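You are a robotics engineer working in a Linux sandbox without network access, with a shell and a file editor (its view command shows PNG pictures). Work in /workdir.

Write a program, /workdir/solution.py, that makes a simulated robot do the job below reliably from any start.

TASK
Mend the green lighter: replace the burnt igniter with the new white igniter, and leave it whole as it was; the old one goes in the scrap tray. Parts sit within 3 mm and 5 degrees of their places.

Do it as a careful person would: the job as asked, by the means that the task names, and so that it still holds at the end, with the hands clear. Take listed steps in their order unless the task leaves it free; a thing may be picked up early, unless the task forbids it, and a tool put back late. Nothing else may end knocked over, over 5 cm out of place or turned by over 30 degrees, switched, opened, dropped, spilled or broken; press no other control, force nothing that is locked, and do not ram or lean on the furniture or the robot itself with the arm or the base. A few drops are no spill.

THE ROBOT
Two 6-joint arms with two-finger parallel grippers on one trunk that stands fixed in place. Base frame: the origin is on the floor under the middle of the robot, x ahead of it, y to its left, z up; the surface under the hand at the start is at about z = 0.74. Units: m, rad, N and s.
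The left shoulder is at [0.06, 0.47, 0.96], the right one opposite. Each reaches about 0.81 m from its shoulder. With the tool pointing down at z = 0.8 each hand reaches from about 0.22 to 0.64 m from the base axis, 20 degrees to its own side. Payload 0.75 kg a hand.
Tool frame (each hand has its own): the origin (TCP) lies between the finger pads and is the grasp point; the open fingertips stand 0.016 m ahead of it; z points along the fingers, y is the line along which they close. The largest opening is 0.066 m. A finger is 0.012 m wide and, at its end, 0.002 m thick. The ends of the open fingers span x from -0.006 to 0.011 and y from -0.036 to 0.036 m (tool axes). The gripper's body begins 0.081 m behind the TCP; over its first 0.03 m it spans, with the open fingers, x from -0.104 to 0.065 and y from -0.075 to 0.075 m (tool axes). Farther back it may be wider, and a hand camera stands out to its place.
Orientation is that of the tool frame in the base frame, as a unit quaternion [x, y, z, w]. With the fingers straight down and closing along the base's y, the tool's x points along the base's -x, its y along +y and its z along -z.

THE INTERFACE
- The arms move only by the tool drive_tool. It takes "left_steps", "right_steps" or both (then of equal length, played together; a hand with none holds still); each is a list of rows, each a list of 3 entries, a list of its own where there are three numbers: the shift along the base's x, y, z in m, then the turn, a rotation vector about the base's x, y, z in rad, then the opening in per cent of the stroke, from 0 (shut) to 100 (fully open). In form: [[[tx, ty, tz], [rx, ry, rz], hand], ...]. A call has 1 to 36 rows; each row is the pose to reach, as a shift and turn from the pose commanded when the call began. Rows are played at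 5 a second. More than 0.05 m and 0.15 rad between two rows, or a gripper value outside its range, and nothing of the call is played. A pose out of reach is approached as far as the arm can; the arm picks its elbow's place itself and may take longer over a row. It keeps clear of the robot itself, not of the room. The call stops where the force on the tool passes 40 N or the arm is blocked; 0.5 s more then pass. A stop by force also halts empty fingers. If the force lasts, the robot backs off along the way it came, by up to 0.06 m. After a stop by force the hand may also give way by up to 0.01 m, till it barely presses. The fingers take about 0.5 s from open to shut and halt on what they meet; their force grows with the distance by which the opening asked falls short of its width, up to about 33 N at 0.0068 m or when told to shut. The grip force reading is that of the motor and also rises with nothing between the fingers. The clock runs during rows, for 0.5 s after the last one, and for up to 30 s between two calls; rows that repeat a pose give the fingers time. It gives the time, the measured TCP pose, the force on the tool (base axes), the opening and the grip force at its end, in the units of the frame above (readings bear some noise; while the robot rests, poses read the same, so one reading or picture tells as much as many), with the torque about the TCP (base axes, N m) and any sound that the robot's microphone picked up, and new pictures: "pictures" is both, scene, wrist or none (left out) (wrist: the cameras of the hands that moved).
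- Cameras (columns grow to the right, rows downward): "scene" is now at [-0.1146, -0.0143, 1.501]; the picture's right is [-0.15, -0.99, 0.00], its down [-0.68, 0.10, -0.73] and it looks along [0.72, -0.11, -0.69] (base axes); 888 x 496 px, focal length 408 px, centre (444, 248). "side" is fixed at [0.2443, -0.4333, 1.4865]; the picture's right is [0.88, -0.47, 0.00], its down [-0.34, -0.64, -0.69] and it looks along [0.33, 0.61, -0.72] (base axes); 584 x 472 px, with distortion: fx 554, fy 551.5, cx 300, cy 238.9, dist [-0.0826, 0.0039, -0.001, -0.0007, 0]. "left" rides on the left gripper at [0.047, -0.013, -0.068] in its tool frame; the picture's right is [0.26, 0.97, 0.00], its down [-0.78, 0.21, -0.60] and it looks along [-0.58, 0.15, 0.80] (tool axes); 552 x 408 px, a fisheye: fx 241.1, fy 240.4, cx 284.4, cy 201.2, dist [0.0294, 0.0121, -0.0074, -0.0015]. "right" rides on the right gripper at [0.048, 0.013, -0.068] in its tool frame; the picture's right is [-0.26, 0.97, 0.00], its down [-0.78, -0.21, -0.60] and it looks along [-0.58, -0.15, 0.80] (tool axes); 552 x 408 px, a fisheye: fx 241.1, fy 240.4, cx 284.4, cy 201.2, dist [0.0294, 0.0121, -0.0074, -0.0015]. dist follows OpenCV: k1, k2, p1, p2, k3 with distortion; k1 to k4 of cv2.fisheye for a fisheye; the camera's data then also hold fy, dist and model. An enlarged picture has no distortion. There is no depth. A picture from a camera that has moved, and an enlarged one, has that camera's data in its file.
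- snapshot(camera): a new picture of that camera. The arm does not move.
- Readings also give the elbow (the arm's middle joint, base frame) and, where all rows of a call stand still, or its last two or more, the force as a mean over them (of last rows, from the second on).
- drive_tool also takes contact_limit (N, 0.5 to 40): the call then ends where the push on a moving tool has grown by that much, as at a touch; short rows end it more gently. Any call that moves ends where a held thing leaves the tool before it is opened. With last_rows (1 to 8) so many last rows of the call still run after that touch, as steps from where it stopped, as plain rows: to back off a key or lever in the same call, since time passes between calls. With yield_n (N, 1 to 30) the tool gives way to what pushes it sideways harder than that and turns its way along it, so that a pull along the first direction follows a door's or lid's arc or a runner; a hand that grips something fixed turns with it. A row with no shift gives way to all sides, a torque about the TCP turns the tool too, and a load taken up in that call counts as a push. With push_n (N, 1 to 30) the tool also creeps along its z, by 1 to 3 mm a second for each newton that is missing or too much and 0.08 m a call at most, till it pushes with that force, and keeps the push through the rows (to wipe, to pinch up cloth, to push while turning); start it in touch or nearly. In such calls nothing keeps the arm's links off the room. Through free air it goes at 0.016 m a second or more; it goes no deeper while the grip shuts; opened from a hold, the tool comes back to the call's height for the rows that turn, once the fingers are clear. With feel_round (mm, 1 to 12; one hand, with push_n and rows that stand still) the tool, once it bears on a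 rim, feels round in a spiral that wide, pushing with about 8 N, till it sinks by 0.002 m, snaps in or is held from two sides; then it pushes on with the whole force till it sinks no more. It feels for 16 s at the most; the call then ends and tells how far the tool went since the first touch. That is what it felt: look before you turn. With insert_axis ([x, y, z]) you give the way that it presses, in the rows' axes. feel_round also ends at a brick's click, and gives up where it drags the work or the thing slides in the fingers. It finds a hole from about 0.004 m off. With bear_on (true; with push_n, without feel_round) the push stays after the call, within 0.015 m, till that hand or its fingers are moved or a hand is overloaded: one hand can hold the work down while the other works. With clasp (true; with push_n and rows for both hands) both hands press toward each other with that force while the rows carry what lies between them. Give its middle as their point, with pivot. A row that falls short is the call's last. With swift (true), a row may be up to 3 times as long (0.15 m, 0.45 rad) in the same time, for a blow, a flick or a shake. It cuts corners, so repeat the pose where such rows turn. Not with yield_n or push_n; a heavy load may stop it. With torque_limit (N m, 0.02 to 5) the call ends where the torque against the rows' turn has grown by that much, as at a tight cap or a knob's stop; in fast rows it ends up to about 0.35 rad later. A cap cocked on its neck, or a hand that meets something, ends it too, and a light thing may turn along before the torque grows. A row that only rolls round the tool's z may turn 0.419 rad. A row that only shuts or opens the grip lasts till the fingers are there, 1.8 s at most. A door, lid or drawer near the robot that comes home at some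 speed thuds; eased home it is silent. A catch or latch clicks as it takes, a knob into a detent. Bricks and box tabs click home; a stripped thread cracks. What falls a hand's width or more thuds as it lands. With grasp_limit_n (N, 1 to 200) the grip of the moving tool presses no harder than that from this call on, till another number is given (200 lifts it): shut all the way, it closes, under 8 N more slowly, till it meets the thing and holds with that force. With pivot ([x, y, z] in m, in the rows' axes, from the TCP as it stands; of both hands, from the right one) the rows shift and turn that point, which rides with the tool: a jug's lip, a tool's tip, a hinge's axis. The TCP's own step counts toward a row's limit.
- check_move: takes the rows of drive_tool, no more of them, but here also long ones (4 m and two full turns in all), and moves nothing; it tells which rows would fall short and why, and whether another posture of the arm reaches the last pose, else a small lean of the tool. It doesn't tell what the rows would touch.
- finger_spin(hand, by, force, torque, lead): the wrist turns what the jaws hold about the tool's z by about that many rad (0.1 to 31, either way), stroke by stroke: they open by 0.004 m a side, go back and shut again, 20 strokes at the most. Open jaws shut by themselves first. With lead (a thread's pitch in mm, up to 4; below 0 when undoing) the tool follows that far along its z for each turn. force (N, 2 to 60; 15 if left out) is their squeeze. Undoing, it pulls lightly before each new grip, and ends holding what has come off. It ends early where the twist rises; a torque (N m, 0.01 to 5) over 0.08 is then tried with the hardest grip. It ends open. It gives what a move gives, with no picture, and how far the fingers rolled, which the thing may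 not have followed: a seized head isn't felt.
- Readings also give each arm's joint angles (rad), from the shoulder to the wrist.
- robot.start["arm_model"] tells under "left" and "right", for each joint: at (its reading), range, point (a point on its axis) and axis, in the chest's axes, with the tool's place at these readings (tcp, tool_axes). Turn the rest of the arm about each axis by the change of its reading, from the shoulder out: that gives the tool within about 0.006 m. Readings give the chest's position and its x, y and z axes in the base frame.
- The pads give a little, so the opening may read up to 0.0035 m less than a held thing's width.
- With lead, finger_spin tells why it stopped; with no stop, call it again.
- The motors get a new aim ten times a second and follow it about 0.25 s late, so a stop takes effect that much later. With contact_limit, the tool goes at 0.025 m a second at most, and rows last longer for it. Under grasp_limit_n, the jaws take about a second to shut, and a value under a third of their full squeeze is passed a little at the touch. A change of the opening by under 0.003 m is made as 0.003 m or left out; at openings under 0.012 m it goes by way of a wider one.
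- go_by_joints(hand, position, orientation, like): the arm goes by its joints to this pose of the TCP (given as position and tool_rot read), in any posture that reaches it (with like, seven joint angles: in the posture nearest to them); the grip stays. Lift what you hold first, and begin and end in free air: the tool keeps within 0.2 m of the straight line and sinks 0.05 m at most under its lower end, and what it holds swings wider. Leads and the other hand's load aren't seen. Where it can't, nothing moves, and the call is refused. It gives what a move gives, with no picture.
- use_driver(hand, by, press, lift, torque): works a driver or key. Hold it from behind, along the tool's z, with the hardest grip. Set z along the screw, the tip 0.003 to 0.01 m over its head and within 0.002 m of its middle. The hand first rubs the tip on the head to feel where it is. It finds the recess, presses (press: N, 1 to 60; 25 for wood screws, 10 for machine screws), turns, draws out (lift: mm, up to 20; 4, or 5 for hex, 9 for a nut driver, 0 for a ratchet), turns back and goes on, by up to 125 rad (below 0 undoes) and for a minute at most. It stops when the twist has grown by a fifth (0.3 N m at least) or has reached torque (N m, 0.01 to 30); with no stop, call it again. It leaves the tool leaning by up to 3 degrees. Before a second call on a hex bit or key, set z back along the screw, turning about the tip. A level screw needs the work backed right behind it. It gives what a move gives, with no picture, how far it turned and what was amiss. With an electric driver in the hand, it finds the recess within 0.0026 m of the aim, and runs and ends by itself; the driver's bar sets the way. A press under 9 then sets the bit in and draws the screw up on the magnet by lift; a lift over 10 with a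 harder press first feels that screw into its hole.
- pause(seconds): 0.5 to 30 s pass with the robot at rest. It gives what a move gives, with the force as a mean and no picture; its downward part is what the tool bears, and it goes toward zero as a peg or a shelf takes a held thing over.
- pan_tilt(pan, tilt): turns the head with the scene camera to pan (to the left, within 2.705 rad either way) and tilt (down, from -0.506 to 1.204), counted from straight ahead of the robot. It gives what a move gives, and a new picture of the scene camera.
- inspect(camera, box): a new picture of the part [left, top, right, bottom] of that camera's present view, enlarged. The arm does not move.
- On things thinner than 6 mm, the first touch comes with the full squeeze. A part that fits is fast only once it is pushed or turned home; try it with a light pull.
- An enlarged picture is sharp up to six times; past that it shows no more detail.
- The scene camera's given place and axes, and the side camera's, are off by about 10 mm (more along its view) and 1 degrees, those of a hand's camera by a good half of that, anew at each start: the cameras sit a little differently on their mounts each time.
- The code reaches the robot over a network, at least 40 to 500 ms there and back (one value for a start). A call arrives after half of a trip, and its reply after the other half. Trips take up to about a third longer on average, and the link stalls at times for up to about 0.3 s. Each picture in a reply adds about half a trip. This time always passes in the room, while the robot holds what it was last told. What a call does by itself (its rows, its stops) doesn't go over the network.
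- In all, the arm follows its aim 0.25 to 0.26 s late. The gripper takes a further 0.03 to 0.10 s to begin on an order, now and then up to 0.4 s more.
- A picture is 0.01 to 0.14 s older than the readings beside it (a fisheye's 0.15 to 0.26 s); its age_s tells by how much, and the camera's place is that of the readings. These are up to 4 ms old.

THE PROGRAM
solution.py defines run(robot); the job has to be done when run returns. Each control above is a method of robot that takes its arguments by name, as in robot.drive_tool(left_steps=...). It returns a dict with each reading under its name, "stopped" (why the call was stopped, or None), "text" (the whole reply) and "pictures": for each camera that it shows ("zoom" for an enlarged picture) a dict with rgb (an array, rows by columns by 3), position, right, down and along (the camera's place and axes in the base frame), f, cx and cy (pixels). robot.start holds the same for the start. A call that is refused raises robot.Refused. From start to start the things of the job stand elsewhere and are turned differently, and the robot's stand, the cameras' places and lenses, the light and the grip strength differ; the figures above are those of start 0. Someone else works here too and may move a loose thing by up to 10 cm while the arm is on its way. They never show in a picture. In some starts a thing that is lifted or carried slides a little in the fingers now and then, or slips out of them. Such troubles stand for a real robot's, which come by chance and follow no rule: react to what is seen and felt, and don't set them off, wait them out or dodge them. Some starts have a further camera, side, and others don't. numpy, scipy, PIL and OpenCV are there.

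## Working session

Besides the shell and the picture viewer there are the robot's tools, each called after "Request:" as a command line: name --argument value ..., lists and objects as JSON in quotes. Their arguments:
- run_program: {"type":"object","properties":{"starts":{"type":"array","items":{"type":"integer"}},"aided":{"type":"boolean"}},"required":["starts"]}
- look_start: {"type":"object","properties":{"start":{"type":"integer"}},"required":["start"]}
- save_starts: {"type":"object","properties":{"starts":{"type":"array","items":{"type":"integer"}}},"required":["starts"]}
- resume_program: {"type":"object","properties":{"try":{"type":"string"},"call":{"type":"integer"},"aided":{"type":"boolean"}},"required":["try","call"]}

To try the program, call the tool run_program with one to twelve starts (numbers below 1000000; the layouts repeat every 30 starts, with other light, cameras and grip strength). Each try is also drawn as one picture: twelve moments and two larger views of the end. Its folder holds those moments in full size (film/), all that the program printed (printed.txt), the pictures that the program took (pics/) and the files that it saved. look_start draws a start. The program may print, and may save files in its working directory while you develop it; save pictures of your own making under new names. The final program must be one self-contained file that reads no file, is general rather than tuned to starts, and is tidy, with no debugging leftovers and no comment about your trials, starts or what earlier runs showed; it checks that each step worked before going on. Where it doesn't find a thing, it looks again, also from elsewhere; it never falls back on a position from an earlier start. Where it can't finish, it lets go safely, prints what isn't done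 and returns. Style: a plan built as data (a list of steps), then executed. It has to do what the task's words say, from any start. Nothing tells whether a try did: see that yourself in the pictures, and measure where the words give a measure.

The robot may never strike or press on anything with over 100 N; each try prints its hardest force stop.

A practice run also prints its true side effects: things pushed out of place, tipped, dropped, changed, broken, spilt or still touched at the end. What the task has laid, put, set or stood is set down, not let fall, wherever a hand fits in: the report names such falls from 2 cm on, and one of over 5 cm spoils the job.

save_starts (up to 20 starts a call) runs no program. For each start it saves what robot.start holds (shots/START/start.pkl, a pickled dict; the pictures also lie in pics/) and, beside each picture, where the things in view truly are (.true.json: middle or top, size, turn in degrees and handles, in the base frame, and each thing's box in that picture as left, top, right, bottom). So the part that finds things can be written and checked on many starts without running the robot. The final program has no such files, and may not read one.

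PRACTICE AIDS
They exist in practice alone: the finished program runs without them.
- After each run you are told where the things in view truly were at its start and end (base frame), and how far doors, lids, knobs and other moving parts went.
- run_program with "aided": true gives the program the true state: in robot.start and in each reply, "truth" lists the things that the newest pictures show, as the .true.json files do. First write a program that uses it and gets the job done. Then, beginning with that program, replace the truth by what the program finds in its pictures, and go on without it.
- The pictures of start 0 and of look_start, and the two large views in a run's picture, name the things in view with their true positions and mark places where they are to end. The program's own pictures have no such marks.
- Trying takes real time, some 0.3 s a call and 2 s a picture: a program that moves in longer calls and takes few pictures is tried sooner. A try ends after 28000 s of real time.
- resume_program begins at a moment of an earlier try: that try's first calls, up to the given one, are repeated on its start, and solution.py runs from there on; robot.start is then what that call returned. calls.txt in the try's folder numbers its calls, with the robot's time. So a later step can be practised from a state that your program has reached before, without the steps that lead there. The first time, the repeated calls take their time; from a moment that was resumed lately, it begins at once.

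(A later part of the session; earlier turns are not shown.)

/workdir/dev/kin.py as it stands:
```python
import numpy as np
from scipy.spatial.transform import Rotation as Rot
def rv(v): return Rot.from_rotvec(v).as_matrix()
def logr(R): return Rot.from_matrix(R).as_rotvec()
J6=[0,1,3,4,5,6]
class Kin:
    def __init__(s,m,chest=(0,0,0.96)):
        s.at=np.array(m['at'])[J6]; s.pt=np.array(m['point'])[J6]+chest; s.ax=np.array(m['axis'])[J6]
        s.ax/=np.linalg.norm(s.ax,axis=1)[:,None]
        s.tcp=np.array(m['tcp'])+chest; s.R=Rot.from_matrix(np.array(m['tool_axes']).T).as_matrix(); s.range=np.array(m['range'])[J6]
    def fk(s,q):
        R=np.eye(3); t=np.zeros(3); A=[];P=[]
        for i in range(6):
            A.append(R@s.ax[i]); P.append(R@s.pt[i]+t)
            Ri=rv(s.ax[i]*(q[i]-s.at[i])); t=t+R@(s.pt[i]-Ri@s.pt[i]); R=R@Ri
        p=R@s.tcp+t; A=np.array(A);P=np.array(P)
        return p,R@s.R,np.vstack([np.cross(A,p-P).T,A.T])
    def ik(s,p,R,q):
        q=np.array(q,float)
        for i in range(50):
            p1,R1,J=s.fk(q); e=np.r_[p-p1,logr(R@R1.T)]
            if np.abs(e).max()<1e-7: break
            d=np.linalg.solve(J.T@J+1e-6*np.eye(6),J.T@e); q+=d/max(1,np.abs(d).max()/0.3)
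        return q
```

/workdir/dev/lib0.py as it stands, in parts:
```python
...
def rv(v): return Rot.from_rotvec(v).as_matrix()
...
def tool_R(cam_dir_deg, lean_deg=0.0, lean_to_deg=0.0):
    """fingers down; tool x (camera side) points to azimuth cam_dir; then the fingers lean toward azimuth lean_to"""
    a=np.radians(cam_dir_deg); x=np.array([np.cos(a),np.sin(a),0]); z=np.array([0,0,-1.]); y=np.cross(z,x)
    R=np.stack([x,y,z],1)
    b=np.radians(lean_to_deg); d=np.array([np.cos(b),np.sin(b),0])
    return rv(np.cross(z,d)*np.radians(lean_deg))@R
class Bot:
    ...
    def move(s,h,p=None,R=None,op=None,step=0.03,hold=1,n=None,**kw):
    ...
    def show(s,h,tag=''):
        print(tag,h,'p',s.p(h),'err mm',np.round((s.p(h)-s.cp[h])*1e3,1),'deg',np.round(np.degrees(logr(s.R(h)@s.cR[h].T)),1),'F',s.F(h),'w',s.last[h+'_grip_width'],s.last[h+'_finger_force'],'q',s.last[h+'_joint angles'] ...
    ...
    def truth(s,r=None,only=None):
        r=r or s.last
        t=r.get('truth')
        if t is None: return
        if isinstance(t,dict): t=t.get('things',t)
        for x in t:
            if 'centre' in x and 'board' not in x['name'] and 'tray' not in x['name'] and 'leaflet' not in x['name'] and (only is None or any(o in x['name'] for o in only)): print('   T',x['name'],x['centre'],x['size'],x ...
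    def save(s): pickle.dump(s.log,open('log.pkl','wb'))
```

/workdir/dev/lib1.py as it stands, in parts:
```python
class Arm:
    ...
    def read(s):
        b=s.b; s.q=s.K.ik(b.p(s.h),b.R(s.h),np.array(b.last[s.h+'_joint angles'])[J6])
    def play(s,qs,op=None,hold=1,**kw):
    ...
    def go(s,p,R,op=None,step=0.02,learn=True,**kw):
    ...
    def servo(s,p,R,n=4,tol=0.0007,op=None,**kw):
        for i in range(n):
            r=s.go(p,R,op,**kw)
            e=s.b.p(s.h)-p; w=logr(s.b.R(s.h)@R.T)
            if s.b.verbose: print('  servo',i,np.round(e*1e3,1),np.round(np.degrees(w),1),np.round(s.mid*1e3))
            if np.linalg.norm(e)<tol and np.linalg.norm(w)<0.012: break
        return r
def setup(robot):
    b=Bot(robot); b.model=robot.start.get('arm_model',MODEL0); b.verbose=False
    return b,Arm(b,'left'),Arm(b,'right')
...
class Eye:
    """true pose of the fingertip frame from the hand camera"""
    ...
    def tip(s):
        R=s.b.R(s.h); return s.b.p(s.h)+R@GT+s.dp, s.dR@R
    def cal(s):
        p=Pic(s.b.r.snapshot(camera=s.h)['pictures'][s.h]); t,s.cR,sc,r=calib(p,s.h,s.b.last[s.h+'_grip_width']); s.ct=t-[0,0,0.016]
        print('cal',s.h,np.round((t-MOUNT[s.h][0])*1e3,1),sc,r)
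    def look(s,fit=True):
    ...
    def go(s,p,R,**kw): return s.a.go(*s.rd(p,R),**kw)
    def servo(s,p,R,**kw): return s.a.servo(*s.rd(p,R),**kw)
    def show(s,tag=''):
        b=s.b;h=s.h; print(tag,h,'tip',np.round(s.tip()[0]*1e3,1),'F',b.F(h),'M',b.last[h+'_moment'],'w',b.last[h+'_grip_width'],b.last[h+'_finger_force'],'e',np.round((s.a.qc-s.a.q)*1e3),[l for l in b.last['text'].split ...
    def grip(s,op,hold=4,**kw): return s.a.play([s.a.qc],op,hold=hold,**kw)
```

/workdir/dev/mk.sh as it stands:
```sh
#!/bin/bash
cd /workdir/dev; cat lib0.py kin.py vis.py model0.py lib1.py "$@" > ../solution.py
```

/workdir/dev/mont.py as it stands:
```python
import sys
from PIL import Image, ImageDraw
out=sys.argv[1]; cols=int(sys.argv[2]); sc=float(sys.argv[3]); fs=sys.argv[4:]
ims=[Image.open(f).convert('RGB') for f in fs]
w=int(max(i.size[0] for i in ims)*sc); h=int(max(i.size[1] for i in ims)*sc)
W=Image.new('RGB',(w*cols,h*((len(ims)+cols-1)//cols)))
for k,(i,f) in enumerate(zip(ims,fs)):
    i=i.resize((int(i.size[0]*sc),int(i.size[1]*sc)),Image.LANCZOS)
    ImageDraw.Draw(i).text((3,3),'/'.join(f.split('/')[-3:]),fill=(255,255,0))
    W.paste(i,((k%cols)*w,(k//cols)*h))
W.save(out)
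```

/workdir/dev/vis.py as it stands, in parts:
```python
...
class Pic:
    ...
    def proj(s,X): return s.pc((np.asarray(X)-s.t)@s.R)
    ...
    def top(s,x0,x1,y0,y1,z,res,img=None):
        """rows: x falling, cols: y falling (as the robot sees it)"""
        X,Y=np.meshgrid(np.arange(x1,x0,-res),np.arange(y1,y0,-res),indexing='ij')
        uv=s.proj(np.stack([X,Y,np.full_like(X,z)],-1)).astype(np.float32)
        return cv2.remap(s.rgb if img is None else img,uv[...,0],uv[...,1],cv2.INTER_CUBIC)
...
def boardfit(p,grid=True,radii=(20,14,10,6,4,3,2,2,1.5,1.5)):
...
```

```bash
cd /workdir; D=runs/009_start0; head -32 $D/printed.txt; python3 dev/mont.py /tmp/m.png 3 0.75 $(ls $D/pics/*zoom.png) $(ls $D/pics/*right.png | tail -1) $(ls $D/pics/*left.png | tail -8 | sed -n '1p;5p;8p')
```

```text
cal right [ -5.9   4.  -10. ] 0.39605474 (110, np.float64(0.0933349738192345))
look right tip [548.4   9.  824.3] dp [ 1.9 -3.9 -3.9] dR [-2.1  2.   1.7] 189 0.05
look right tip [520.1  10.  794.7] dp [-27.6 -13.5  -0.2] dR [-5.2 16.8 12.2] 29 0.2
look right tip [541.7  24.4 747.1] dp [-53.2 -15.2 -24.5] dR [-6.4 23.8 14.1] 13 0.78
grip right tip [537.2  25.2 741.7] F [ 1.6  5.  13.6] M [-1.31, 0.68, -0.2] w 0.0097 33.1 e [ -6.  41.  14.  -5. -22.  43.] []
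look right tip [535.4  -1.5 781.8] dp [-54.9 -42.   15.6] dR [-7.1 29.8 10.5] 31 0.9
   T white igniter [0.485, 0.285, 0.757] [0.041, 0.012, 0.012] -90.0 0 [0.751, 0.763]
   T red trigger [0.646, 0.169, 0.765] [0.047, 0.031, 0.015] -106.0 1 [0.757, 0.773]
   T green case cover [0.652, 0.199, 0.771] [0.182, 0.054, 0.013] -105.0 1 [0.763, 0.779]
   T nose collar [0.622, 0.118, 0.764] [0.024, 0.024, 0.026] 100.0 91 [0.751, 0.776]
   T green lighter [0.637, 0.145, 0.76] [0.294, 0.054, 0.018] -105.0 1 [0.749, 0.772]
cal left [ 2.6  3.6 -6.7] 0.34325027 (97, np.float64(0.06773784091965916))
look left tip [563.3 131.3 840.2] dp [ 0.3 -3.9  2.9] dR [-0.2 -0.2 -0.1] 297 0.07
look left tip [565.9 111.6 800.1] dp [ 0.3 -5.1  2.4] dR [ 0.  -0.1 -0.2] 165 0.07
look left tip [565.2 112.7 759.9] dp [ 0.4 -5.1  1.8] dR [ 0.  -0.2 -0. ] 72 0.04
grip left tip [565.1 113.3 758.9] F [-6.9  3.4  1.6] M [0.0, -0.17, 0.04] w 0.0 26.1 e [ -9.  12. -23.  25.   7. -23.] []
look left tip [563.2 106.4 757.3] dp [ -1.5 -12.1   0.1] dR [-3.5 -0.   4.5] 134 0.12
   T white igniter [0.485, 0.285, 0.757] [0.041, 0.012, 0.012] -90.0 0 [0.751, 0.763]
   T red trigger [0.646, 0.168, 0.765] [0.047, 0.031, 0.015] -105.0 1 [0.757, 0.773]
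   T green case cover [0.651, 0.198, 0.772] [0.182, 0.054, 0.013] -105.0 1 [0.763, 0.78]
   T nose collar [0.622, 0.117, 0.764] [0.024, 0.024, 0.026] 102.0 91 [0.751, 0.776]
   T green lighter [0.636, 0.144, 0.76] [0.294, 0.054, 0.018] -105.0 1 [0.748, 0.772]
3 left tip [563.2 105.1 755.3] F [-17.1   9.2   2.6] M [-0.12, -0.17, 0.07] w 0.0 25.9 e [ -3.  10. -26.  22.   3. -18.] []
 right tip [536.1  -3.  781.5] F [-0.6  3.2 13.4] M [-1.23, 0.6, -0.1] w 0.0097 33.1 e [ -6.  41.  14.  -5. -22.  43.] []
   T nose collar [0.622, 0.117, 0.764] [0.024, 0.024, 0.026] 101.0 91 [0.751, 0.776]
   T green lighter [0.636, 0.144, 0.76] [0.294, 0.054, 0.018] -105.0 1 [0.748, 0.772]
6 left tip [563.3  99.2 755.1] F [-17.4   9.9   2.5] M [-0.12, -0.16, 0.05] w 0.0 25.6 e [ -4.   7. -19.  22.   0. -20.] []
 right tip [536.2  -3.1 781.5] F [-0.5  1.3 13.8] M [-1.26, 0.71, -0.06] w 0.0097 32.7 e [ -6.  41.  14.  -5. -22.  43.] []
   T nose collar [0.622, 0.117, 0.764] [0.024, 0.024, 0.026] 101.0 91 [0.751, 0.776]
   T green lighter [0.636, 0.144, 0.76] [0.294, 0.054, 0.018] -105.0 1 [0.748, 0.772]
10 left tip [562.9  94.3 755.6] F [-17.    9.3   2.9] M [-0.13, -0.14, 0.05] w 0.0 26.2 e [ -4.  11. -27.  21.   5. -17.] []
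 right tip [536.2  -3.1 781.5] F [-0.4  1.7 13.9] M [-1.25, 0.68, -0.05] w 0.0097 33.2 e [ -6.  41.  14.  -5. -22.  43.] []
```

View /tmp/m.png

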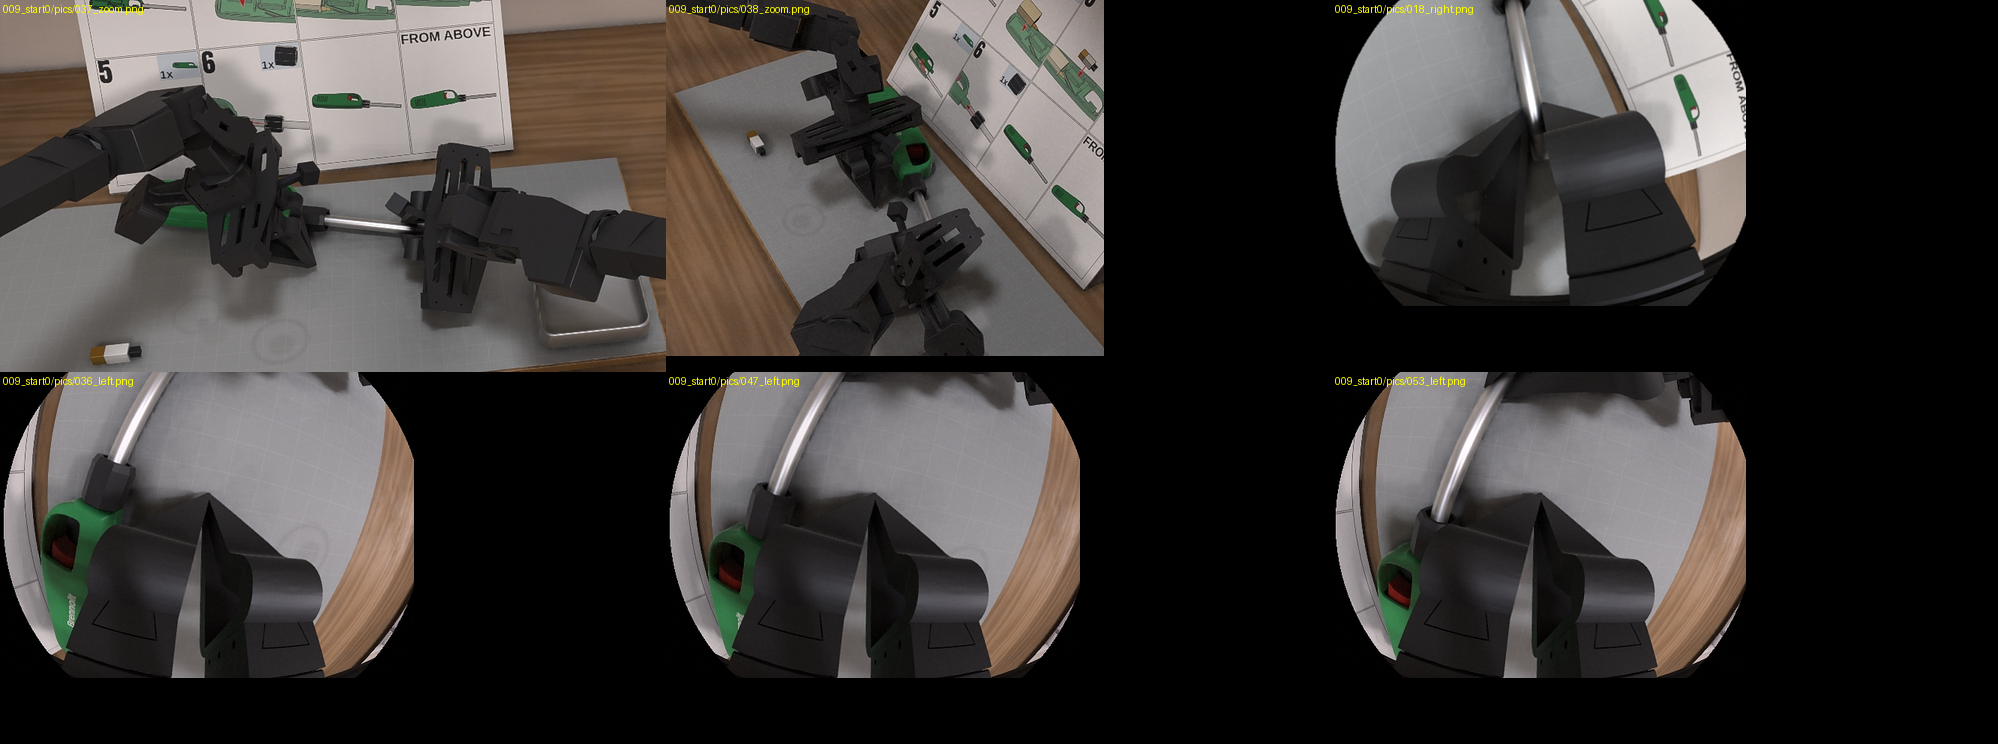

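```bash
cd /workdir; cat > dev/e6.py <<'EOF'
def zoom(robot,cam,X,half):
    p=Pic(robot.start['pictures'][cam]); u=p.proj(np.array(X)); return robot.inspect(camera=cam,box=[int(u[0]-half),int(u[1]-half*0.6),int(u[0]+half),int(u[1]+half*0.6)])
def run(robot):
    b,L,Rr=setup(robot); E=Eye(L); G=Eye(Rr)
    RR=rv(np.array([0,-1,0])*np.radians(26))@tool_R(88,20,88)
    Rr.go([0.42,-0.10,0.95],tool_R(130,20,60)); G.go([0.54,0.02,0.84],RR); G.cal(); G.look()
    z=RR[:,2]; T=np.array([0.5617,0.022,0.764])
    G.servo(T-0.02*z,RR,op=40); G.look(False)
    G.servo(T+0.004*z,RR); G.look(False)
    G.grip(0); G.show('grip'); p,rep=G.look(False); b.truth(rep,['collar','lighter'])
    R=tool_R(-92,20,-90)
    L.go([0.50,0.2,0.95],R); L.go([0.565,0.14,0.86],R); E.cal(); E.look()
    E.servo([0.565,0.113,0.80],R,op=60); E.look()
    E.servo([0.565,0.113,0.76],R); E.look(False)
    E.grip(0); E.show('grip'); p,rep=E.look(False); b.truth(rep,['collar','lighter'])
    zoom(robot,'scene',[0.56,0.08,0.85],120); zoom(robot,'side',[0.56,0.08,0.85],150)
    t=E.tip()[0]
    for d in (5,10,15,20,25,30,35):
        L.play([L.K.ik(b.cp['left']+np.array([-0.035,-1,0])*0.005,b.cR['left'],L.qc)]); E.show(d); G.show(); p,rep=E.look(False); b.truth(rep,['collar','lighter'])
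    b.save()
EOF
dev/mk.sh e6.py
```

```text
(no output)
```

Request:
run_program --starts '[0]' --aided true

```text
start 0: the program ran to its end; ended at 43 s after 48 calls; force stops 0; side effects: gl shell is still touched; gl collar is still touched; picture: runs/010_start0/film.png
truly, at the start (base frame, m): white igniter middle [0.485, 0.285, 0.757], turned -90.0 degrees; red trigger middle [0.574, 0.172, 0.764], turned -90.0 degrees; green case cover middle [0.572, 0.202, 0.771], turned -90.0 degrees; nose collar middle [0.565, 0.116, 0.764], turned 88.0 degrees; scrap tray top [0.485, -0.135, 0.755], turned -90.0 degrees; scrap tray middle [0.485, -0.135, 0.762], turned -90.0 degrees; green lighter middle [0.572, 0.146, 0.76], turned -90.0 degrees; gas lighter board middle [0.555, 0.12, 0.745], turned -90.0 degrees
truly, at the end (base frame, m): white igniter middle [0.485, 0.285, 0.757], turned -90.0 degrees; red trigger middle [0.576, 0.173, 0.767], turned -87.0 degrees; green case cover middle [0.573, 0.203, 0.772], turned -88.0 degrees; nose collar middle [0.568, 0.094, 0.765], turned -114.0 degrees; scrap tray top [0.485, -0.135, 0.755], turned -90.0 degrees; gas lighter board middle [0.555, 0.12, 0.745], turned -90.0 degrees; green lighter middle [0.575, 0.146, 0.763], turned -88.0 degrees; scrap tray middle [0.485, -0.135, 0.762], turned -90.0 degrees; gas lighter leaflet middle [0.807, 0.122, 0.873], turned -88.0 degrees
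-0.16, -0.12, 0.04] w 0.0237 32.9 e [ 17.  35. -27.  24.  12. -14.] []
 right tip [563.5  25.8 768.1] F [-0.8 -0.3 -5.7] M [0.09, 0.03, 0.42] w 0.0101 32.8 e [ -9. -18. -39.  41.  -0. -33.] []
   T nose collar [0.568, 0.118, 0.769] [0.024, 0.024, 0.026] -111.0 89 [0.756, 0.782]
   T green lighter [0.574, 0.149, 0.764] [0.294, 0.054, 0.018] -88.0 2 [0.751, 0.778]
15 left tip [570.9 109.4 762.2] F [-13.1  14.   11.2] M [-0.24, -0.28, 0.09] w 0.0237 33.1 e [ 21.  34. -25.  29.  10. -13.] []
 right tip [565.3  23.3 767.3] F [-1.  -2.  -5.6] M [0.1, -0.01, 0.4] w 0.0101 33.0 e [ -9. -18. -39.  41.  -0. -33.] []
   T nose collar [0.57, 0.116, 0.769] [0.024, 0.024, 0.026] -107.0 89 [0.756, 0.781]
   T green lighter [0.576, 0.146, 0.764] [0.294, 0.054, 0.018] -88.0 2 [0.751, 0.777]
20 left tip [572.4 107.5 761.8] F [-12.3  16.2  11.1] M [-0.19, -0.25, 0.11] w 0.0237 33.3 e [ 26.  34. -26.  31.   9. -13.] []
 right tip [566.9  21.3 766.9] F [ 0.6 -2.  -5.8] M [0.09, -0.02, 0.41] w 0.0103 33.2 e [ -9. -18. -39.  41.  -0. -33.] []
   T nose collar [0.572, 0.114, 0.768] [0.024, 0.024, 0.026] -110.0 89 [0.756, 0.781]
   T green lighter [0.577, 0.144, 0.764] [0.294, 0.054, 0.018] -88.0 2 [0.751, 0.777]
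25 left tip [572.7 101.8 761. ] F [-11.   13.8   8.8] M [-0.16, -0.16, 0.07] w 0.0235 33.4 e [ 24.  33. -27.  33.  14. -16.] ['heard: pop']
 right tip [567.4  20.2 766.3] F [-1.6 -3.3 -6.6] M [-0.12, -0.05, 0.33] w 0.0103 33.2 e [ -9. -18. -39.  41.  -0. -33.] ['heard: pop']
   T nose collar [0.572, 0.108, 0.768] [0.024, 0.024, 0.026] -111.0 89 [0.755, 0.78]
   T green lighter [0.578, 0.143, 0.764] [0.294, 0.054, 0.018] -88.0 1 [0.751, 0.776]
30 left tip [572.8  96.7 761.2] F [-10.5  13.4   8.8] M [-0.16, -0.19, 0.06] w 0.0235 32.3 e [ 24.  33. -26.  33.  13. -16.] []
 right tip [567.2  20.1 766. ] F [-1.8 -3.3 -5.8] M [-0.17, -0.09, 0.31] w 0.0103 33.1 e [ -9. -18. -39.  41.  -0. -33.] []
   T nose collar [0.572, 0.103, 0.768] [0.024, 0.024, 0.026] -111.0 89 [0.755, 0.78]
   T green lighter [0.578, 0.143, 0.763] [0.294, 0.054, 0.018] -88.0 1 [0.751, 0.776]
35 left tip [568.8  87.  759.1] F [-10.8  12.8   6.8] M [-0.21, -0.24, 0.14] w 0.0235 33.0 e [ 16.  28. -25.  29.  11. -20.] []
 right tip [563.8  23.6 765.6] F [-3.  -1.6 -5.4] M [-0.21, 0.02, 0.3] w 0.0101 33.1 e [ -9. -18. -39.  41.  -0. -33.] []
   T nose collar [0.568, 0.094, 0.765] [0.024, 0.024, 0.026] -114.0 88 [0.752, 0.778]
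   T green lighter [0.575, 0.146, 0.763] [0.294, 0.054, 0.018] -88.0 1 [0.751, 0.776]
```

```bash
cd /workdir; D=runs/010_start0; head -16 $D/printed.txt; python3 dev/mont.py /tmp/m.png 3 0.7 $(ls $D/pics/*zoom.png) $(ls $D/pics/*right.png | tail -1) $(ls $D/pics/*left.png | tail -8 | sed -n '1p;5p;8p')
```

```text
cal right [ -5.7   3.5 -10. ] 0.39769194 (110, np.float64(0.06293229250620877))
look right tip [530.3  10.5 820.3] dp [-6.3 -3.1 -8.5] dR [-2.6 -1.4  0.9] 188 0.16
grip right tip [565.2  24.9 765.5] F [ 8.4  8.3 -5.3] M [-0.12, 0.13, -0.02] w 0.0097 32.9 e [ -9. -18. -39.  41.  -0. -33.] []
   T nose collar [0.576, 0.117, 0.768] [0.024, 0.024, 0.026] -143.0 89 [0.755, 0.78]
   T green lighter [0.584, 0.147, 0.763] [0.294, 0.054, 0.018] -91.0 2 [0.75, 0.776]
cal left [ 2.6  3.5 -6.6] 0.36211827 (110, np.float64(0.08655923636769933))
look left tip [563.9 130.5 839.8] dp [ 1.2 -3.5  2.3] dR [-0.2 -0.2 -0.2] 299 0.06
look left tip [565.5 111.  801.4] dp [ 1.4 -4.4  1.9] dR [-0.1 -0.1 -0.3] 166 0.06
grip left tip [567.7 114.5 763. ] F [-2.9  3.9  8.2] M [-0.1, -0.31, 0.12] w 0.0239 33.2 e [  5.  30. -17.  23.  16. -20.] []
   T nose collar [0.566, 0.121, 0.769] [0.024, 0.024, 0.026] -100.0 88 [0.757, 0.782]
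   T green lighter [0.573, 0.151, 0.765] [0.294, 0.054, 0.018] -88.0 2 [0.751, 0.779]
5 left tip [567.7 113.9 762.8] F [-9.4 10.2  9.7] M [-0.2, -0.18, 0.06] w 0.0237 33.1 e [ 12.  32. -20.  22.   7. -17.] []
 right tip [561.8  27.9 768.2] F [-0.9  1.  -6.5] M [0.1, 0.06, 0.37] w 0.0101 32.9 e [ -9. -18. -39.  41.  -0. -33.] []
   T nose collar [0.567, 0.12, 0.769] [0.024, 0.024, 0.026] -113.0 89 [0.757, 0.782]
   T green lighter [0.573, 0.151, 0.764] [0.294, 0.054, 0.018] -88.0 2 [0.751, 0.778]
10 left tip [569.4 111.8 762.7] F [-9.6 12.2 10.5] M [-0.16, -0.12, 0.04] w 0.0237 32.9 e [ 17.  35. -27.  24.  12. -14.] []
```

View /tmp/m.png

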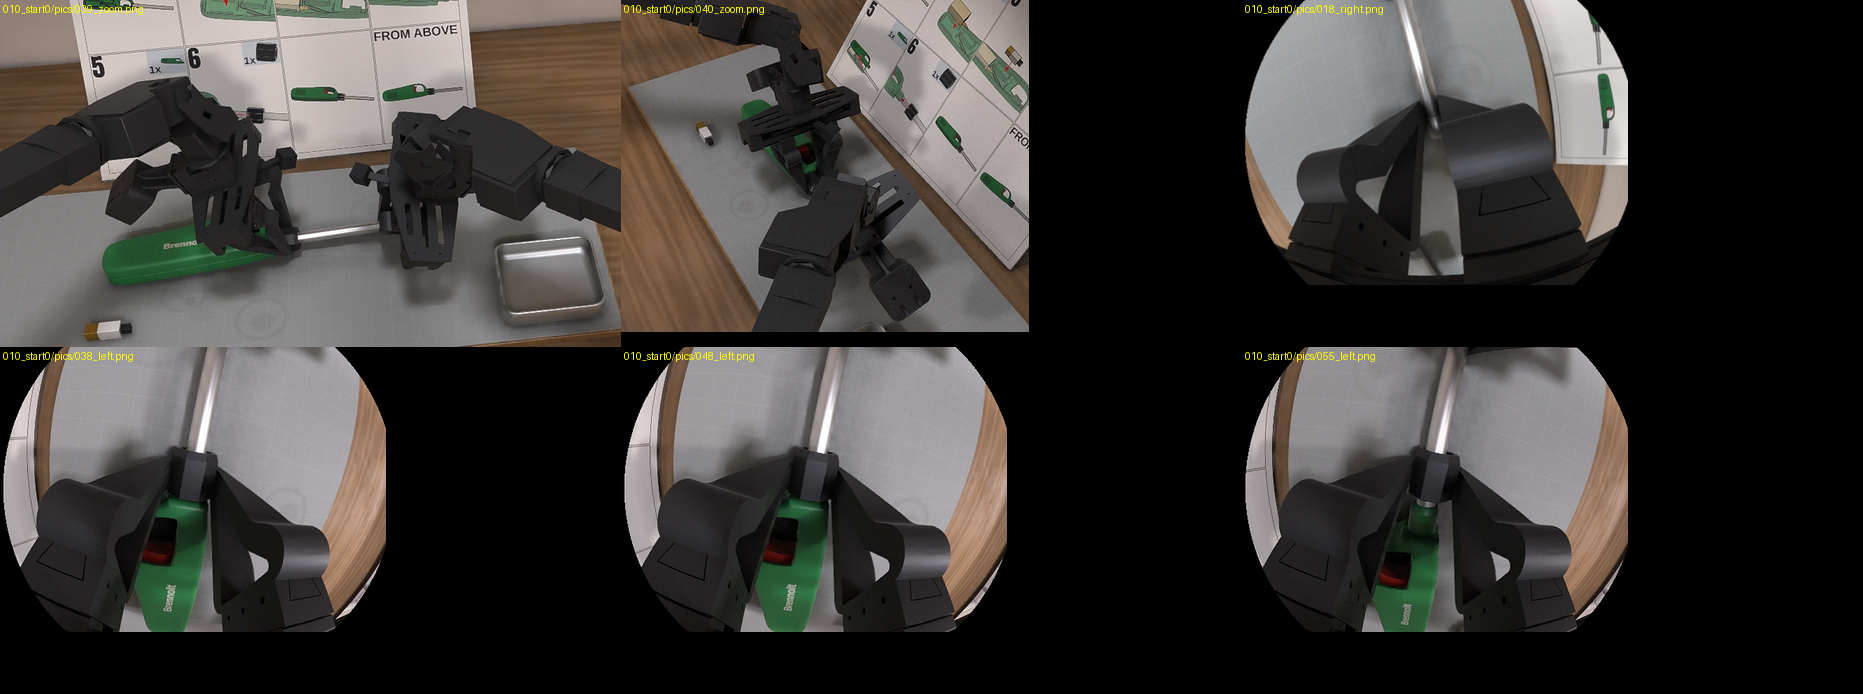

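```bash
cd /workdir; sed -i 's/        b=s.b;h=s.h; print(tag,h,/        s.a.read(); b=s.b;h=s.h; print(tag,h,/' dev/lib1.py
cat > dev/p1.py <<'EOF'
def zoom(robot,cam,X,half):
    p=Pic(robot.start['pictures'][cam]); u=p.proj(np.array(X)); return robot.inspect(camera=cam,box=[int(u[0]-half),int(u[1]-half*0.6),int(u[0]+half),int(u[1]+half*0.6)])
def thing(rep,name):
    for t in rep['truth']:
        if name in t['name'] and 'centre' in t: return np.array(t['centre']),t['yaw']
def collar_off(robot):
    b,L,Rr=setup(robot); E=Eye(L); G=Eye(Rr)
    RR=rv(np.array([0,-1,0])*np.radians(26))@tool_R(88,20,88)
    Rr.go([0.42,-0.10,0.95],tool_R(130,20,60)); G.go([0.54,0.02,0.84],RR); G.cal(); G.look(); G.dp+=[0.002,0.002,0.005]
    z=RR[:,2]; T=np.array([0.5617,0.022,0.764])
    G.servo(T-0.02*z,RR,op=40)
    G.servo(T+0.004*z,RR)
    G.grip(0); G.show('grip'); p,rep=G.look(False); b.truth(rep,['collar','lighter'])
    R=tool_R(-92,20,-90)
    L.go([0.50,0.2,0.95],R); L.go([0.565,0.14,0.86],R); E.cal(); p,rep=E.look()
    c=thing(rep,'collar')[0]
    E.servo(c+[0,-0.003,0.036],R,op=60); E.look()
    E.servo(c+[0,-0.003,-0.004],R)
    E.grip(0); E.show('grip')
    for d in range(4):
        L.play([L.K.ik(b.cp['left']+np.array([-0.035,-1,0])*0.013,b.cR['left'],L.qc)])
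    p,rep=E.look(False); b.truth(rep,['collar','lighter'])
    E.grip(60); E.go(E.tip()[0]+[0,0.01,0.05],R,learn=False)
    G.grip(40); Rr.read(); G.go(G.tip()[0]-0.05*z,RR,learn=False); G.go([0.48,-0.05,0.88],RR)
    return b,L,Rr,E,G
EOF
cat > dev/e7.py <<'EOF'
def run(robot):
    b,L,Rr,E,G=collar_off(robot)
    R=tool_R(-90,15,-90)
    E.go([0.572,0.19,0.83],R,op=100); p,rep=E.look(); b.truth(rep)
    c,yaw=thing(rep,'cover'); R=tool_R(yaw,15,-90)
    E.servo(c+[-0.003,0.0,0.02],R); E.look()
    E.servo(c+[-0.003,0.0,-0.0035],R); E.look(); E.grip(0); E.show('grip')
    t=E.tip()[0]
    for d in (3,6,10,15,25,40):
        E.go(t+[0,0,d*1e-3],R,learn=False); E.show(d); p,rep=E.look(False); b.truth(rep,['cover','lighter'])
    E.go(t+[-0.09,0.0,0.06],R)
    zoom(robot,'scene',[0.57,0.2,0.76],55); zoom(robot,'side',[0.57,0.2,0.76],70); b.truth(robot.snapshot(camera='side'))
    b.save()
EOF
dev/mk.sh p1.py e7.py
```

```text
(no output)
```

Request:
run_program --starts '[0]' --aided true

```text
start 0: the program ran to its end; ended at 66 s after 63 calls; force stops 0; side effects: gl shell was pushed out of place; gl shell is still touched; gl cover is still touched; picture: runs/011_start0/film.png
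truly, at the start (base frame, m): white igniter middle [0.485, 0.285, 0.757], turned -90.0 degrees; red trigger middle [0.574, 0.172, 0.764], turned -90.0 degrees; green case cover middle [0.572, 0.202, 0.771], turned -90.0 degrees; nose collar middle [0.565, 0.116, 0.764], turned 88.0 degrees; scrap tray top [0.485, -0.135, 0.755], turned -90.0 degrees; scrap tray middle [0.485, -0.135, 0.762], turned -90.0 degrees; green lighter middle [0.572, 0.146, 0.76], turned -90.0 degrees; gas lighter board middle [0.555, 0.12, 0.745], turned -90.0 degrees
truly, at the end (base frame, m): white igniter middle [0.485, 0.285, 0.757], turned -90.0 degrees; red trigger middle [0.492, 0.17, 0.827], turned -91.0 degrees; green case cover middle [0.491, 0.2, 0.834], turned -92.0 degrees; nose collar middle [0.481, 0.074, 0.823], turned 144.0 degrees; scrap tray top [0.485, -0.135, 0.755], turned -90.0 degrees; green lighter middle [0.489, 0.144, 0.823], turned -92.0 degrees; gas lighter board middle [0.555, 0.12, 0.745], turned -90.0 degrees; scrap tray middle [0.485, -0.135, 0.762], turned -90.0 degrees; gas lighter leaflet middle [0.807, 0.122, 0.873], turned -88.0 degrees
t tip [575.6 201.3 789.9] dp [ 0.9 -2.8  1.7] dR [-0.  -0.1 -0.2] 211 0.07
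look left tip [576.7 201.9 767.5] dp [ 1.  -2.4  1.7] dR [-0.2 -0.2 -0.1] 214 0.06
grip left tip [576.3 202.1 767.3] F [-12.9   5.4   2.4] M [-0.2, -0.26, 0.06] w 0.0481 32.7 e [  4.  26. -48.  18.  16.  -9.] []
3 left tip [574.9 203.4 768.1] F [-2.8  0.4 -6.3] M [-0.09, -0.18, 0.04] w 0.0481 32.8 e [  4. -19. -53.  21.  17.  -6.] []
   T green case cover [0.575, 0.203, 0.771] [0.182, 0.054, 0.013] -91.0 1 [0.764, 0.779]
   T green lighter [0.573, 0.147, 0.76] [0.294, 0.054, 0.018] -91.0 1 [0.75, 0.771]
6 left tip [574.3 203.6 768.5] F [ 0.5  0.1 -6.7] M [-0.08, -0.17, 0.03] w 0.0481 32.8 e [  4. -24. -51.  22.  16.  -3.] []
   T green case cover [0.575, 0.203, 0.772] [0.182, 0.054, 0.013] -92.0 1 [0.764, 0.779]
   T green lighter [0.573, 0.147, 0.761] [0.294, 0.054, 0.018] -92.0 1 [0.75, 0.772]
10 left tip [574.2 203.2 772.4] F [ 1.6  0.1 -6.9] M [-0.08, -0.2, 0.06] w 0.0481 32.9 e [  3. -22. -55.  24.  21.  -3.] []
   T green case cover [0.575, 0.202, 0.776] [0.182, 0.054, 0.013] -92.0 1 [0.768, 0.783]
   T green lighter [0.573, 0.147, 0.765] [0.294, 0.054, 0.018] -92.0 1 [0.754, 0.776]
15 left tip [574.5 202.2 778.6] F [ 2.5 -1.4 -6.9] M [-0.11, -0.16, 0.02] w 0.0481 33.0 e [  3. -22. -52.  23.  19.  -5.] []
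   T green case cover [0.575, 0.202, 0.782] [0.182, 0.054, 0.013] -92.0 1 [0.775, 0.789]
   T green lighter [0.573, 0.146, 0.771] [0.294, 0.054, 0.018] -92.0 1 [0.761, 0.782]
25 left tip [574.3 202.2 787.8] F [-0.6  0.5 -6.8] M [-0.09, -0.17, 0.03] w 0.0481 32.9 e [  2. -25. -48.  21.  15.  -6.] []
   T green case cover [0.574, 0.202, 0.791] [0.182, 0.054, 0.013] -92.0 1 [0.784, 0.799]
   T green lighter [0.573, 0.146, 0.78] [0.294, 0.054, 0.018] -92.0 1 [0.77, 0.791]
40 left tip [574.8 202.2 803.8] F [-2.4 -0.5 -6.8] M [-0.1, -0.2, 0.03] w 0.0481 32.2 e [ -1. -23. -49.  18.  16.   2.] []
   T green case cover [0.575, 0.201, 0.807] [0.182, 0.054, 0.013] -92.0 1 [0.8, 0.815]
   T green lighter [0.573, 0.146, 0.796] [0.294, 0.054, 0.018] -92.0 1 [0.786, 0.807]
   T white igniter [0.485, 0.285, 0.757] [0.041, 0.012, 0.012] -90.0 0 [0.751, 0.763]
   T red trigger [0.492, 0.17, 0.827] [0.047, 0.031, 0.015] -91.0 1 [0.82, 0.835]
   T green case cover [0.491, 0.2, 0.834] [0.182, 0.054, 0.013] -92.0 1 [0.826, 0.841]
   T nose collar [0.481, 0.074, 0.823] [0.024, 0.024, 0.026] 156.0 90 [0.81, 0.835]
   T green lighter [0.489, 0.144, 0.823] [0.294, 0.054, 0.018] -92.0 1 [0.812, 0.833]
```

```bash
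cd /workdir; D=runs/011_start0; head -24 $D/printed.txt; python3 dev/mont.py /tmp/m.png 3 0.7 $(ls $D/pics/*zoom.png)  $(ls $D/pics/*left.png | tail -9 | sed -n '1p;3p;6p;9p')
```

```text
cal right [ -5.7   3.5 -10. ] 0.39769194 (110, np.float64(0.06293229250620877))
look right tip [530.3  10.5 820.3] dp [-6.3 -3.1 -8.5] dR [-2.6 -1.4  0.9] 188 0.17
grip right tip [563.4  23.5 759.2] F [-14.3 -14.3   4.2] M [0.24, -0.07, 0.12] w 0.0099 33.0 e [ -5.  26. -44.  34.   3. -29.] []
   T nose collar [0.569, 0.116, 0.764] [0.024, 0.024, 0.026] 79.0 91 [0.751, 0.776]
   T green lighter [0.576, 0.146, 0.76] [0.294, 0.054, 0.018] -90.0 1 [0.749, 0.772]
cal left [ 2.6  3.6 -6.6] 0.39556578 (110, np.float64(0.060707924225744475))
look left tip [563.5 129.7 840.4] dp [ 0.8 -3.3  2.3] dR [-0.1 -0.1 -0.2] 298 0.06
look left tip [569.9 112.3 797.9] dp [ 1.3 -4.   1.9] dR [-0.1 -0.  -0.2] 160 0.06
grip left tip [568.5 112.3 760.6] F [-15.5   9.    3.2] M [-0.05, -0.15, -0.07] w 0.0239 33.1 e [ -9.   6. -10.  22.  -7.  -8.] []
   T nose collar [0.569, 0.077, 0.763] [0.024, 0.024, 0.026] 78.0 91 [0.751, 0.776]
   T green lighter [0.578, 0.146, 0.76] [0.294, 0.054, 0.018] -90.0 1 [0.748, 0.773]
look left tip [572.4 195.4 832.6] dp [ 1.  -2.5  2.5] dR [-0.1 -0.1 -0.1] 245 0.08
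   T white igniter [0.485, 0.285, 0.757] [0.041, 0.012, 0.012] -90.0 0 [0.751, 0.763]
   T red trigger [0.581, 0.171, 0.764] [0.047, 0.031, 0.015] -90.0 0 [0.757, 0.772]
   T green case cover [0.579, 0.202, 0.771] [0.182, 0.054, 0.013] -91.0 0 [0.764, 0.777]
   T nose collar [0.568, 0.076, 0.763] [0.024, 0.024, 0.026] 0.0 90 [0.751, 0.775]
   T green lighter [0.578, 0.146, 0.76] [0.294, 0.054, 0.018] -91.0 0 [0.751, 0.769]
look left tip [575.6 201.3 789.9] dp [ 0.9 -2.8  1.7] dR [-0.  -0.1 -0.2] 211 0.07
look left tip [576.7 201.9 767.5] dp [ 1.  -2.4  1.7] dR [-0.2 -0.2 -0.1] 214 0.06
grip left tip [576.3 202.1 767.3] F [-12.9   5.4   2.4] M [-0.2, -0.26, 0.06] w 0.0481 32.7 e [  4.  26. -48.  18.  16.  -9.] []
3 left tip [574.9 203.4 768.1] F [-2.8  0.4 -6.3] M [-0.09, -0.18, 0.04] w 0.0481 32.8 e [  4. -19. -53.  21.  17.  -6.] []
   T green case cover [0.575, 0.203, 0.771] [0.182, 0.054, 0.013] -91.0 1 [0.764, 0.779]
   T green lighter [0.573, 0.147, 0.76] [0.294, 0.054, 0.018] -91.0 1 [0.75, 0.771]
6 left tip [574.3 203.6 768.5] F [ 0.5  0.1 -6.7] M [-0.08, -0.17, 0.03] w 0.0481 32.8 e [  4. -24. -51.  22.  16.  -3.] []
```

View /tmp/m.png

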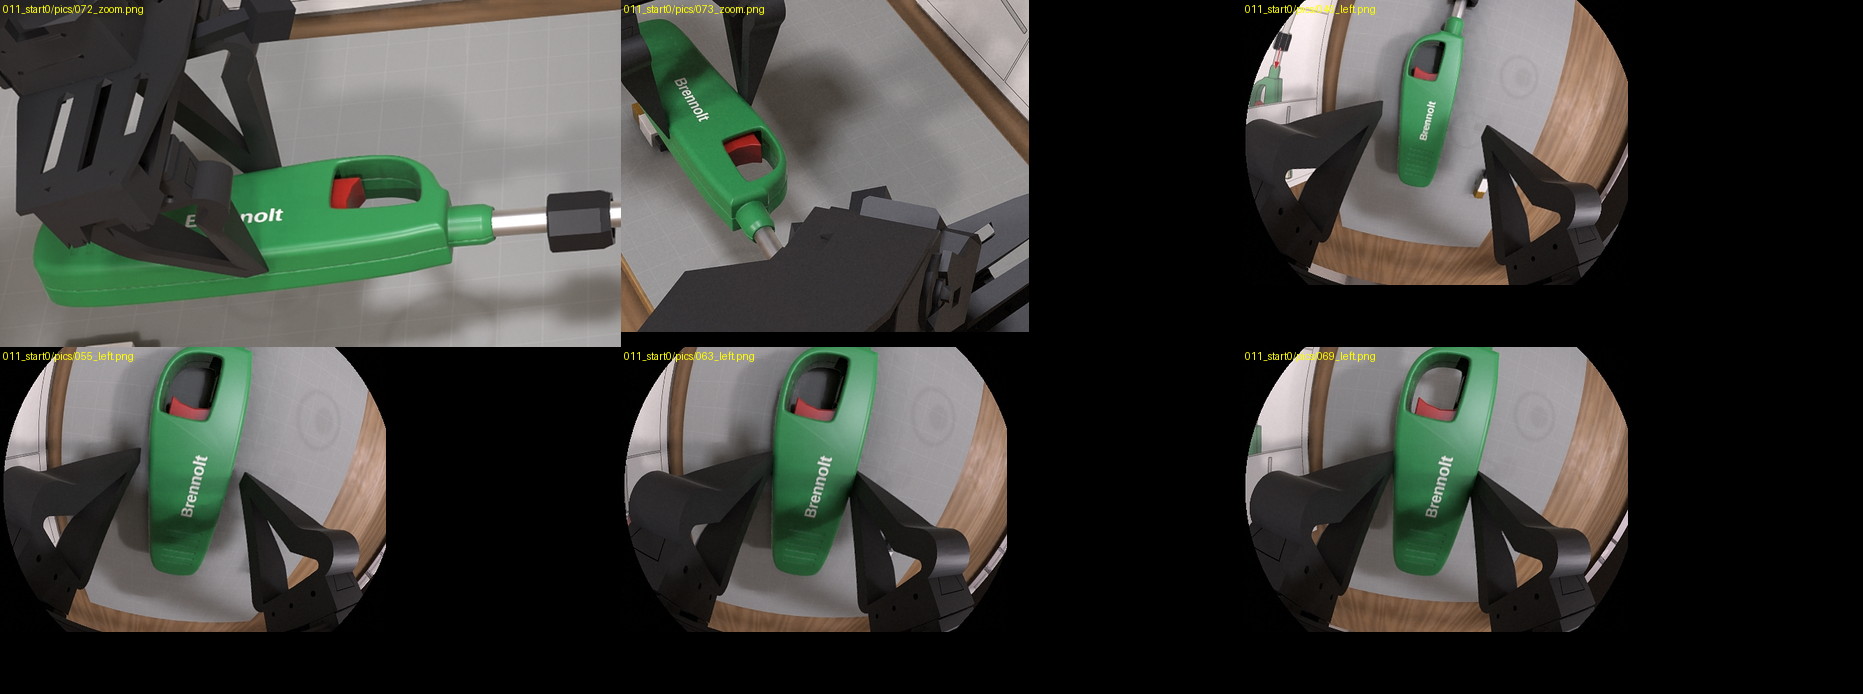

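```bash
cd /workdir; cat > dev/e8.py <<'EOF'
def run(robot):
    b,L,Rr=setup(robot); E=Eye(L)
    b.move('right',[0.33,-0.25,1.0])
    R=tool_R(-90,20,-90)
    L.go([0.50,0.2,0.95],R); L.go([0.565,0.16,0.86],R); E.cal(); E.look()
    for p,R in (([0.57,0.2,0.80],tool_R(-90,20,-90)),([0.57,0.15,0.80],tool_R(-90,20,-90)),([0.57,0.11,0.80],tool_R(-90,25,-90)),([0.57,0.27,0.80],tool_R(-90,10,-90)),([0.57,0.33,0.79],tool_R(-90,35,-90)),([0.63,0.2,0.80],tool_R(-90,20,-60)),([0.64,0.24,0.79],tool_R(-90,15,-60)),([0.51,0.2,0.79],tool_R(-90,20,-90)),([0.48,0.15,0.79],tool_R(-90,20,-90)),([0.51,0.2,0.79],tool_R(180,10,0)),([0.46,0.2,0.78],tool_R(180,15,0)),([0.51,0.09,0.79],tool_R(-150,20,-30))):
        E.go(p,R,hold=3); robot.snapshot(camera='left')
    b.save()
EOF
dev/mk.sh e8.py
cat > /tmp/a.py <<'EOF'
import sys,glob; sys.path.insert(0,'/workdir/dev')
from vis import *
for f in ['runs/005_start0/pics/%s_left.png'%n for n in ('024','030','036')]:
    p=Pic(f); r=boardfit(p,False)
    im=p.top(0.47,0.53,0.04,0.2,0.751,0.0002); g=np.log(im.sum(2)+1); g=(g-cv2.GaussianBlur(g,(0,0),12))
    pr=np.median(g,0); from scipy.signal import find_peaks
    print('y',np.round((0.2-find_peaks(pr,distance=70,height=0.003)[0]*0.0002)*1e3,1))
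    pr=np.median(g,1); print('x',np.round((0.53-find_peaks(pr,distance=70,height=0.003)[0]*0.0002)*1e3,1))
EOF
python3 /tmp/a.py
```

```text
y [196.8 177.2 157.  137.2 116.6  96.4  76.4  56.2]
x [515.  495.  474.8]
y [197.6 177.6 157.2 137.  116.8  96.6  76.4  56.2]
x [515.  495.  474.8]
y [197.4 177.4 157.2 137.  116.8  96.4]
x []/tmp/a.py:5: RuntimeWarning: invalid value encountered in log
  im=p.top(0.47,0.53,0.04,0.2,0.751,0.0002); g=np.log(im.sum(2)+1); g=(g-cv2.GaussianBlur(g,(0,0),12))
```

Request:
run_program --starts '[0]' --aided true

```text
start 0: the program ran to its end; ended at 39 s after 29 calls; force stops 0; side effects: none; picture: runs/012_start0/film.png
truly, at the start (base frame, m): white igniter middle [0.485, 0.285, 0.757], turned -90.0 degrees; red trigger middle [0.574, 0.172, 0.764], turned -90.0 degrees; green case cover middle [0.572, 0.202, 0.771], turned -90.0 degrees; nose collar middle [0.565, 0.116, 0.764], turned 88.0 degrees; scrap tray top [0.485, -0.135, 0.755], turned -90.0 degrees; scrap tray middle [0.485, -0.135, 0.762], turned -90.0 degrees; green lighter middle [0.572, 0.146, 0.76], turned -90.0 degrees; gas lighter board middle [0.555, 0.12, 0.745], turned -90.0 degrees
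truly, at the end (base frame, m): white igniter middle [0.485, 0.285, 0.757], turned -90.0 degrees; red trigger middle [0.573, 0.171, 0.764], turned -88.0 degrees; green case cover middle [0.569, 0.201, 0.771], turned -88.0 degrees; nose collar middle [0.565, 0.115, 0.764], turned 89.0 degrees; scrap tray top [0.485, -0.135, 0.755], turned -90.0 degrees; gas lighter board middle [0.555, 0.12, 0.745], turned -90.0 degrees; green lighter middle [0.571, 0.145, 0.76], turned -88.0 degrees; scrap tray middle [0.485, -0.135, 0.762], turned -90.0 degrees; gas lighter leaflet middle [0.807, 0.122, 0.873], turned -88.0 degrees
cal left [ 2.6  3.6 -6.6] 0.39909518 (110, np.float64(0.07008256769967702))
look left tip [564.3 151.3 841.3] dp [ 0.8 -3.1  2.7] dR [-0.2 -0.3 -0.1] 284 0.06
```

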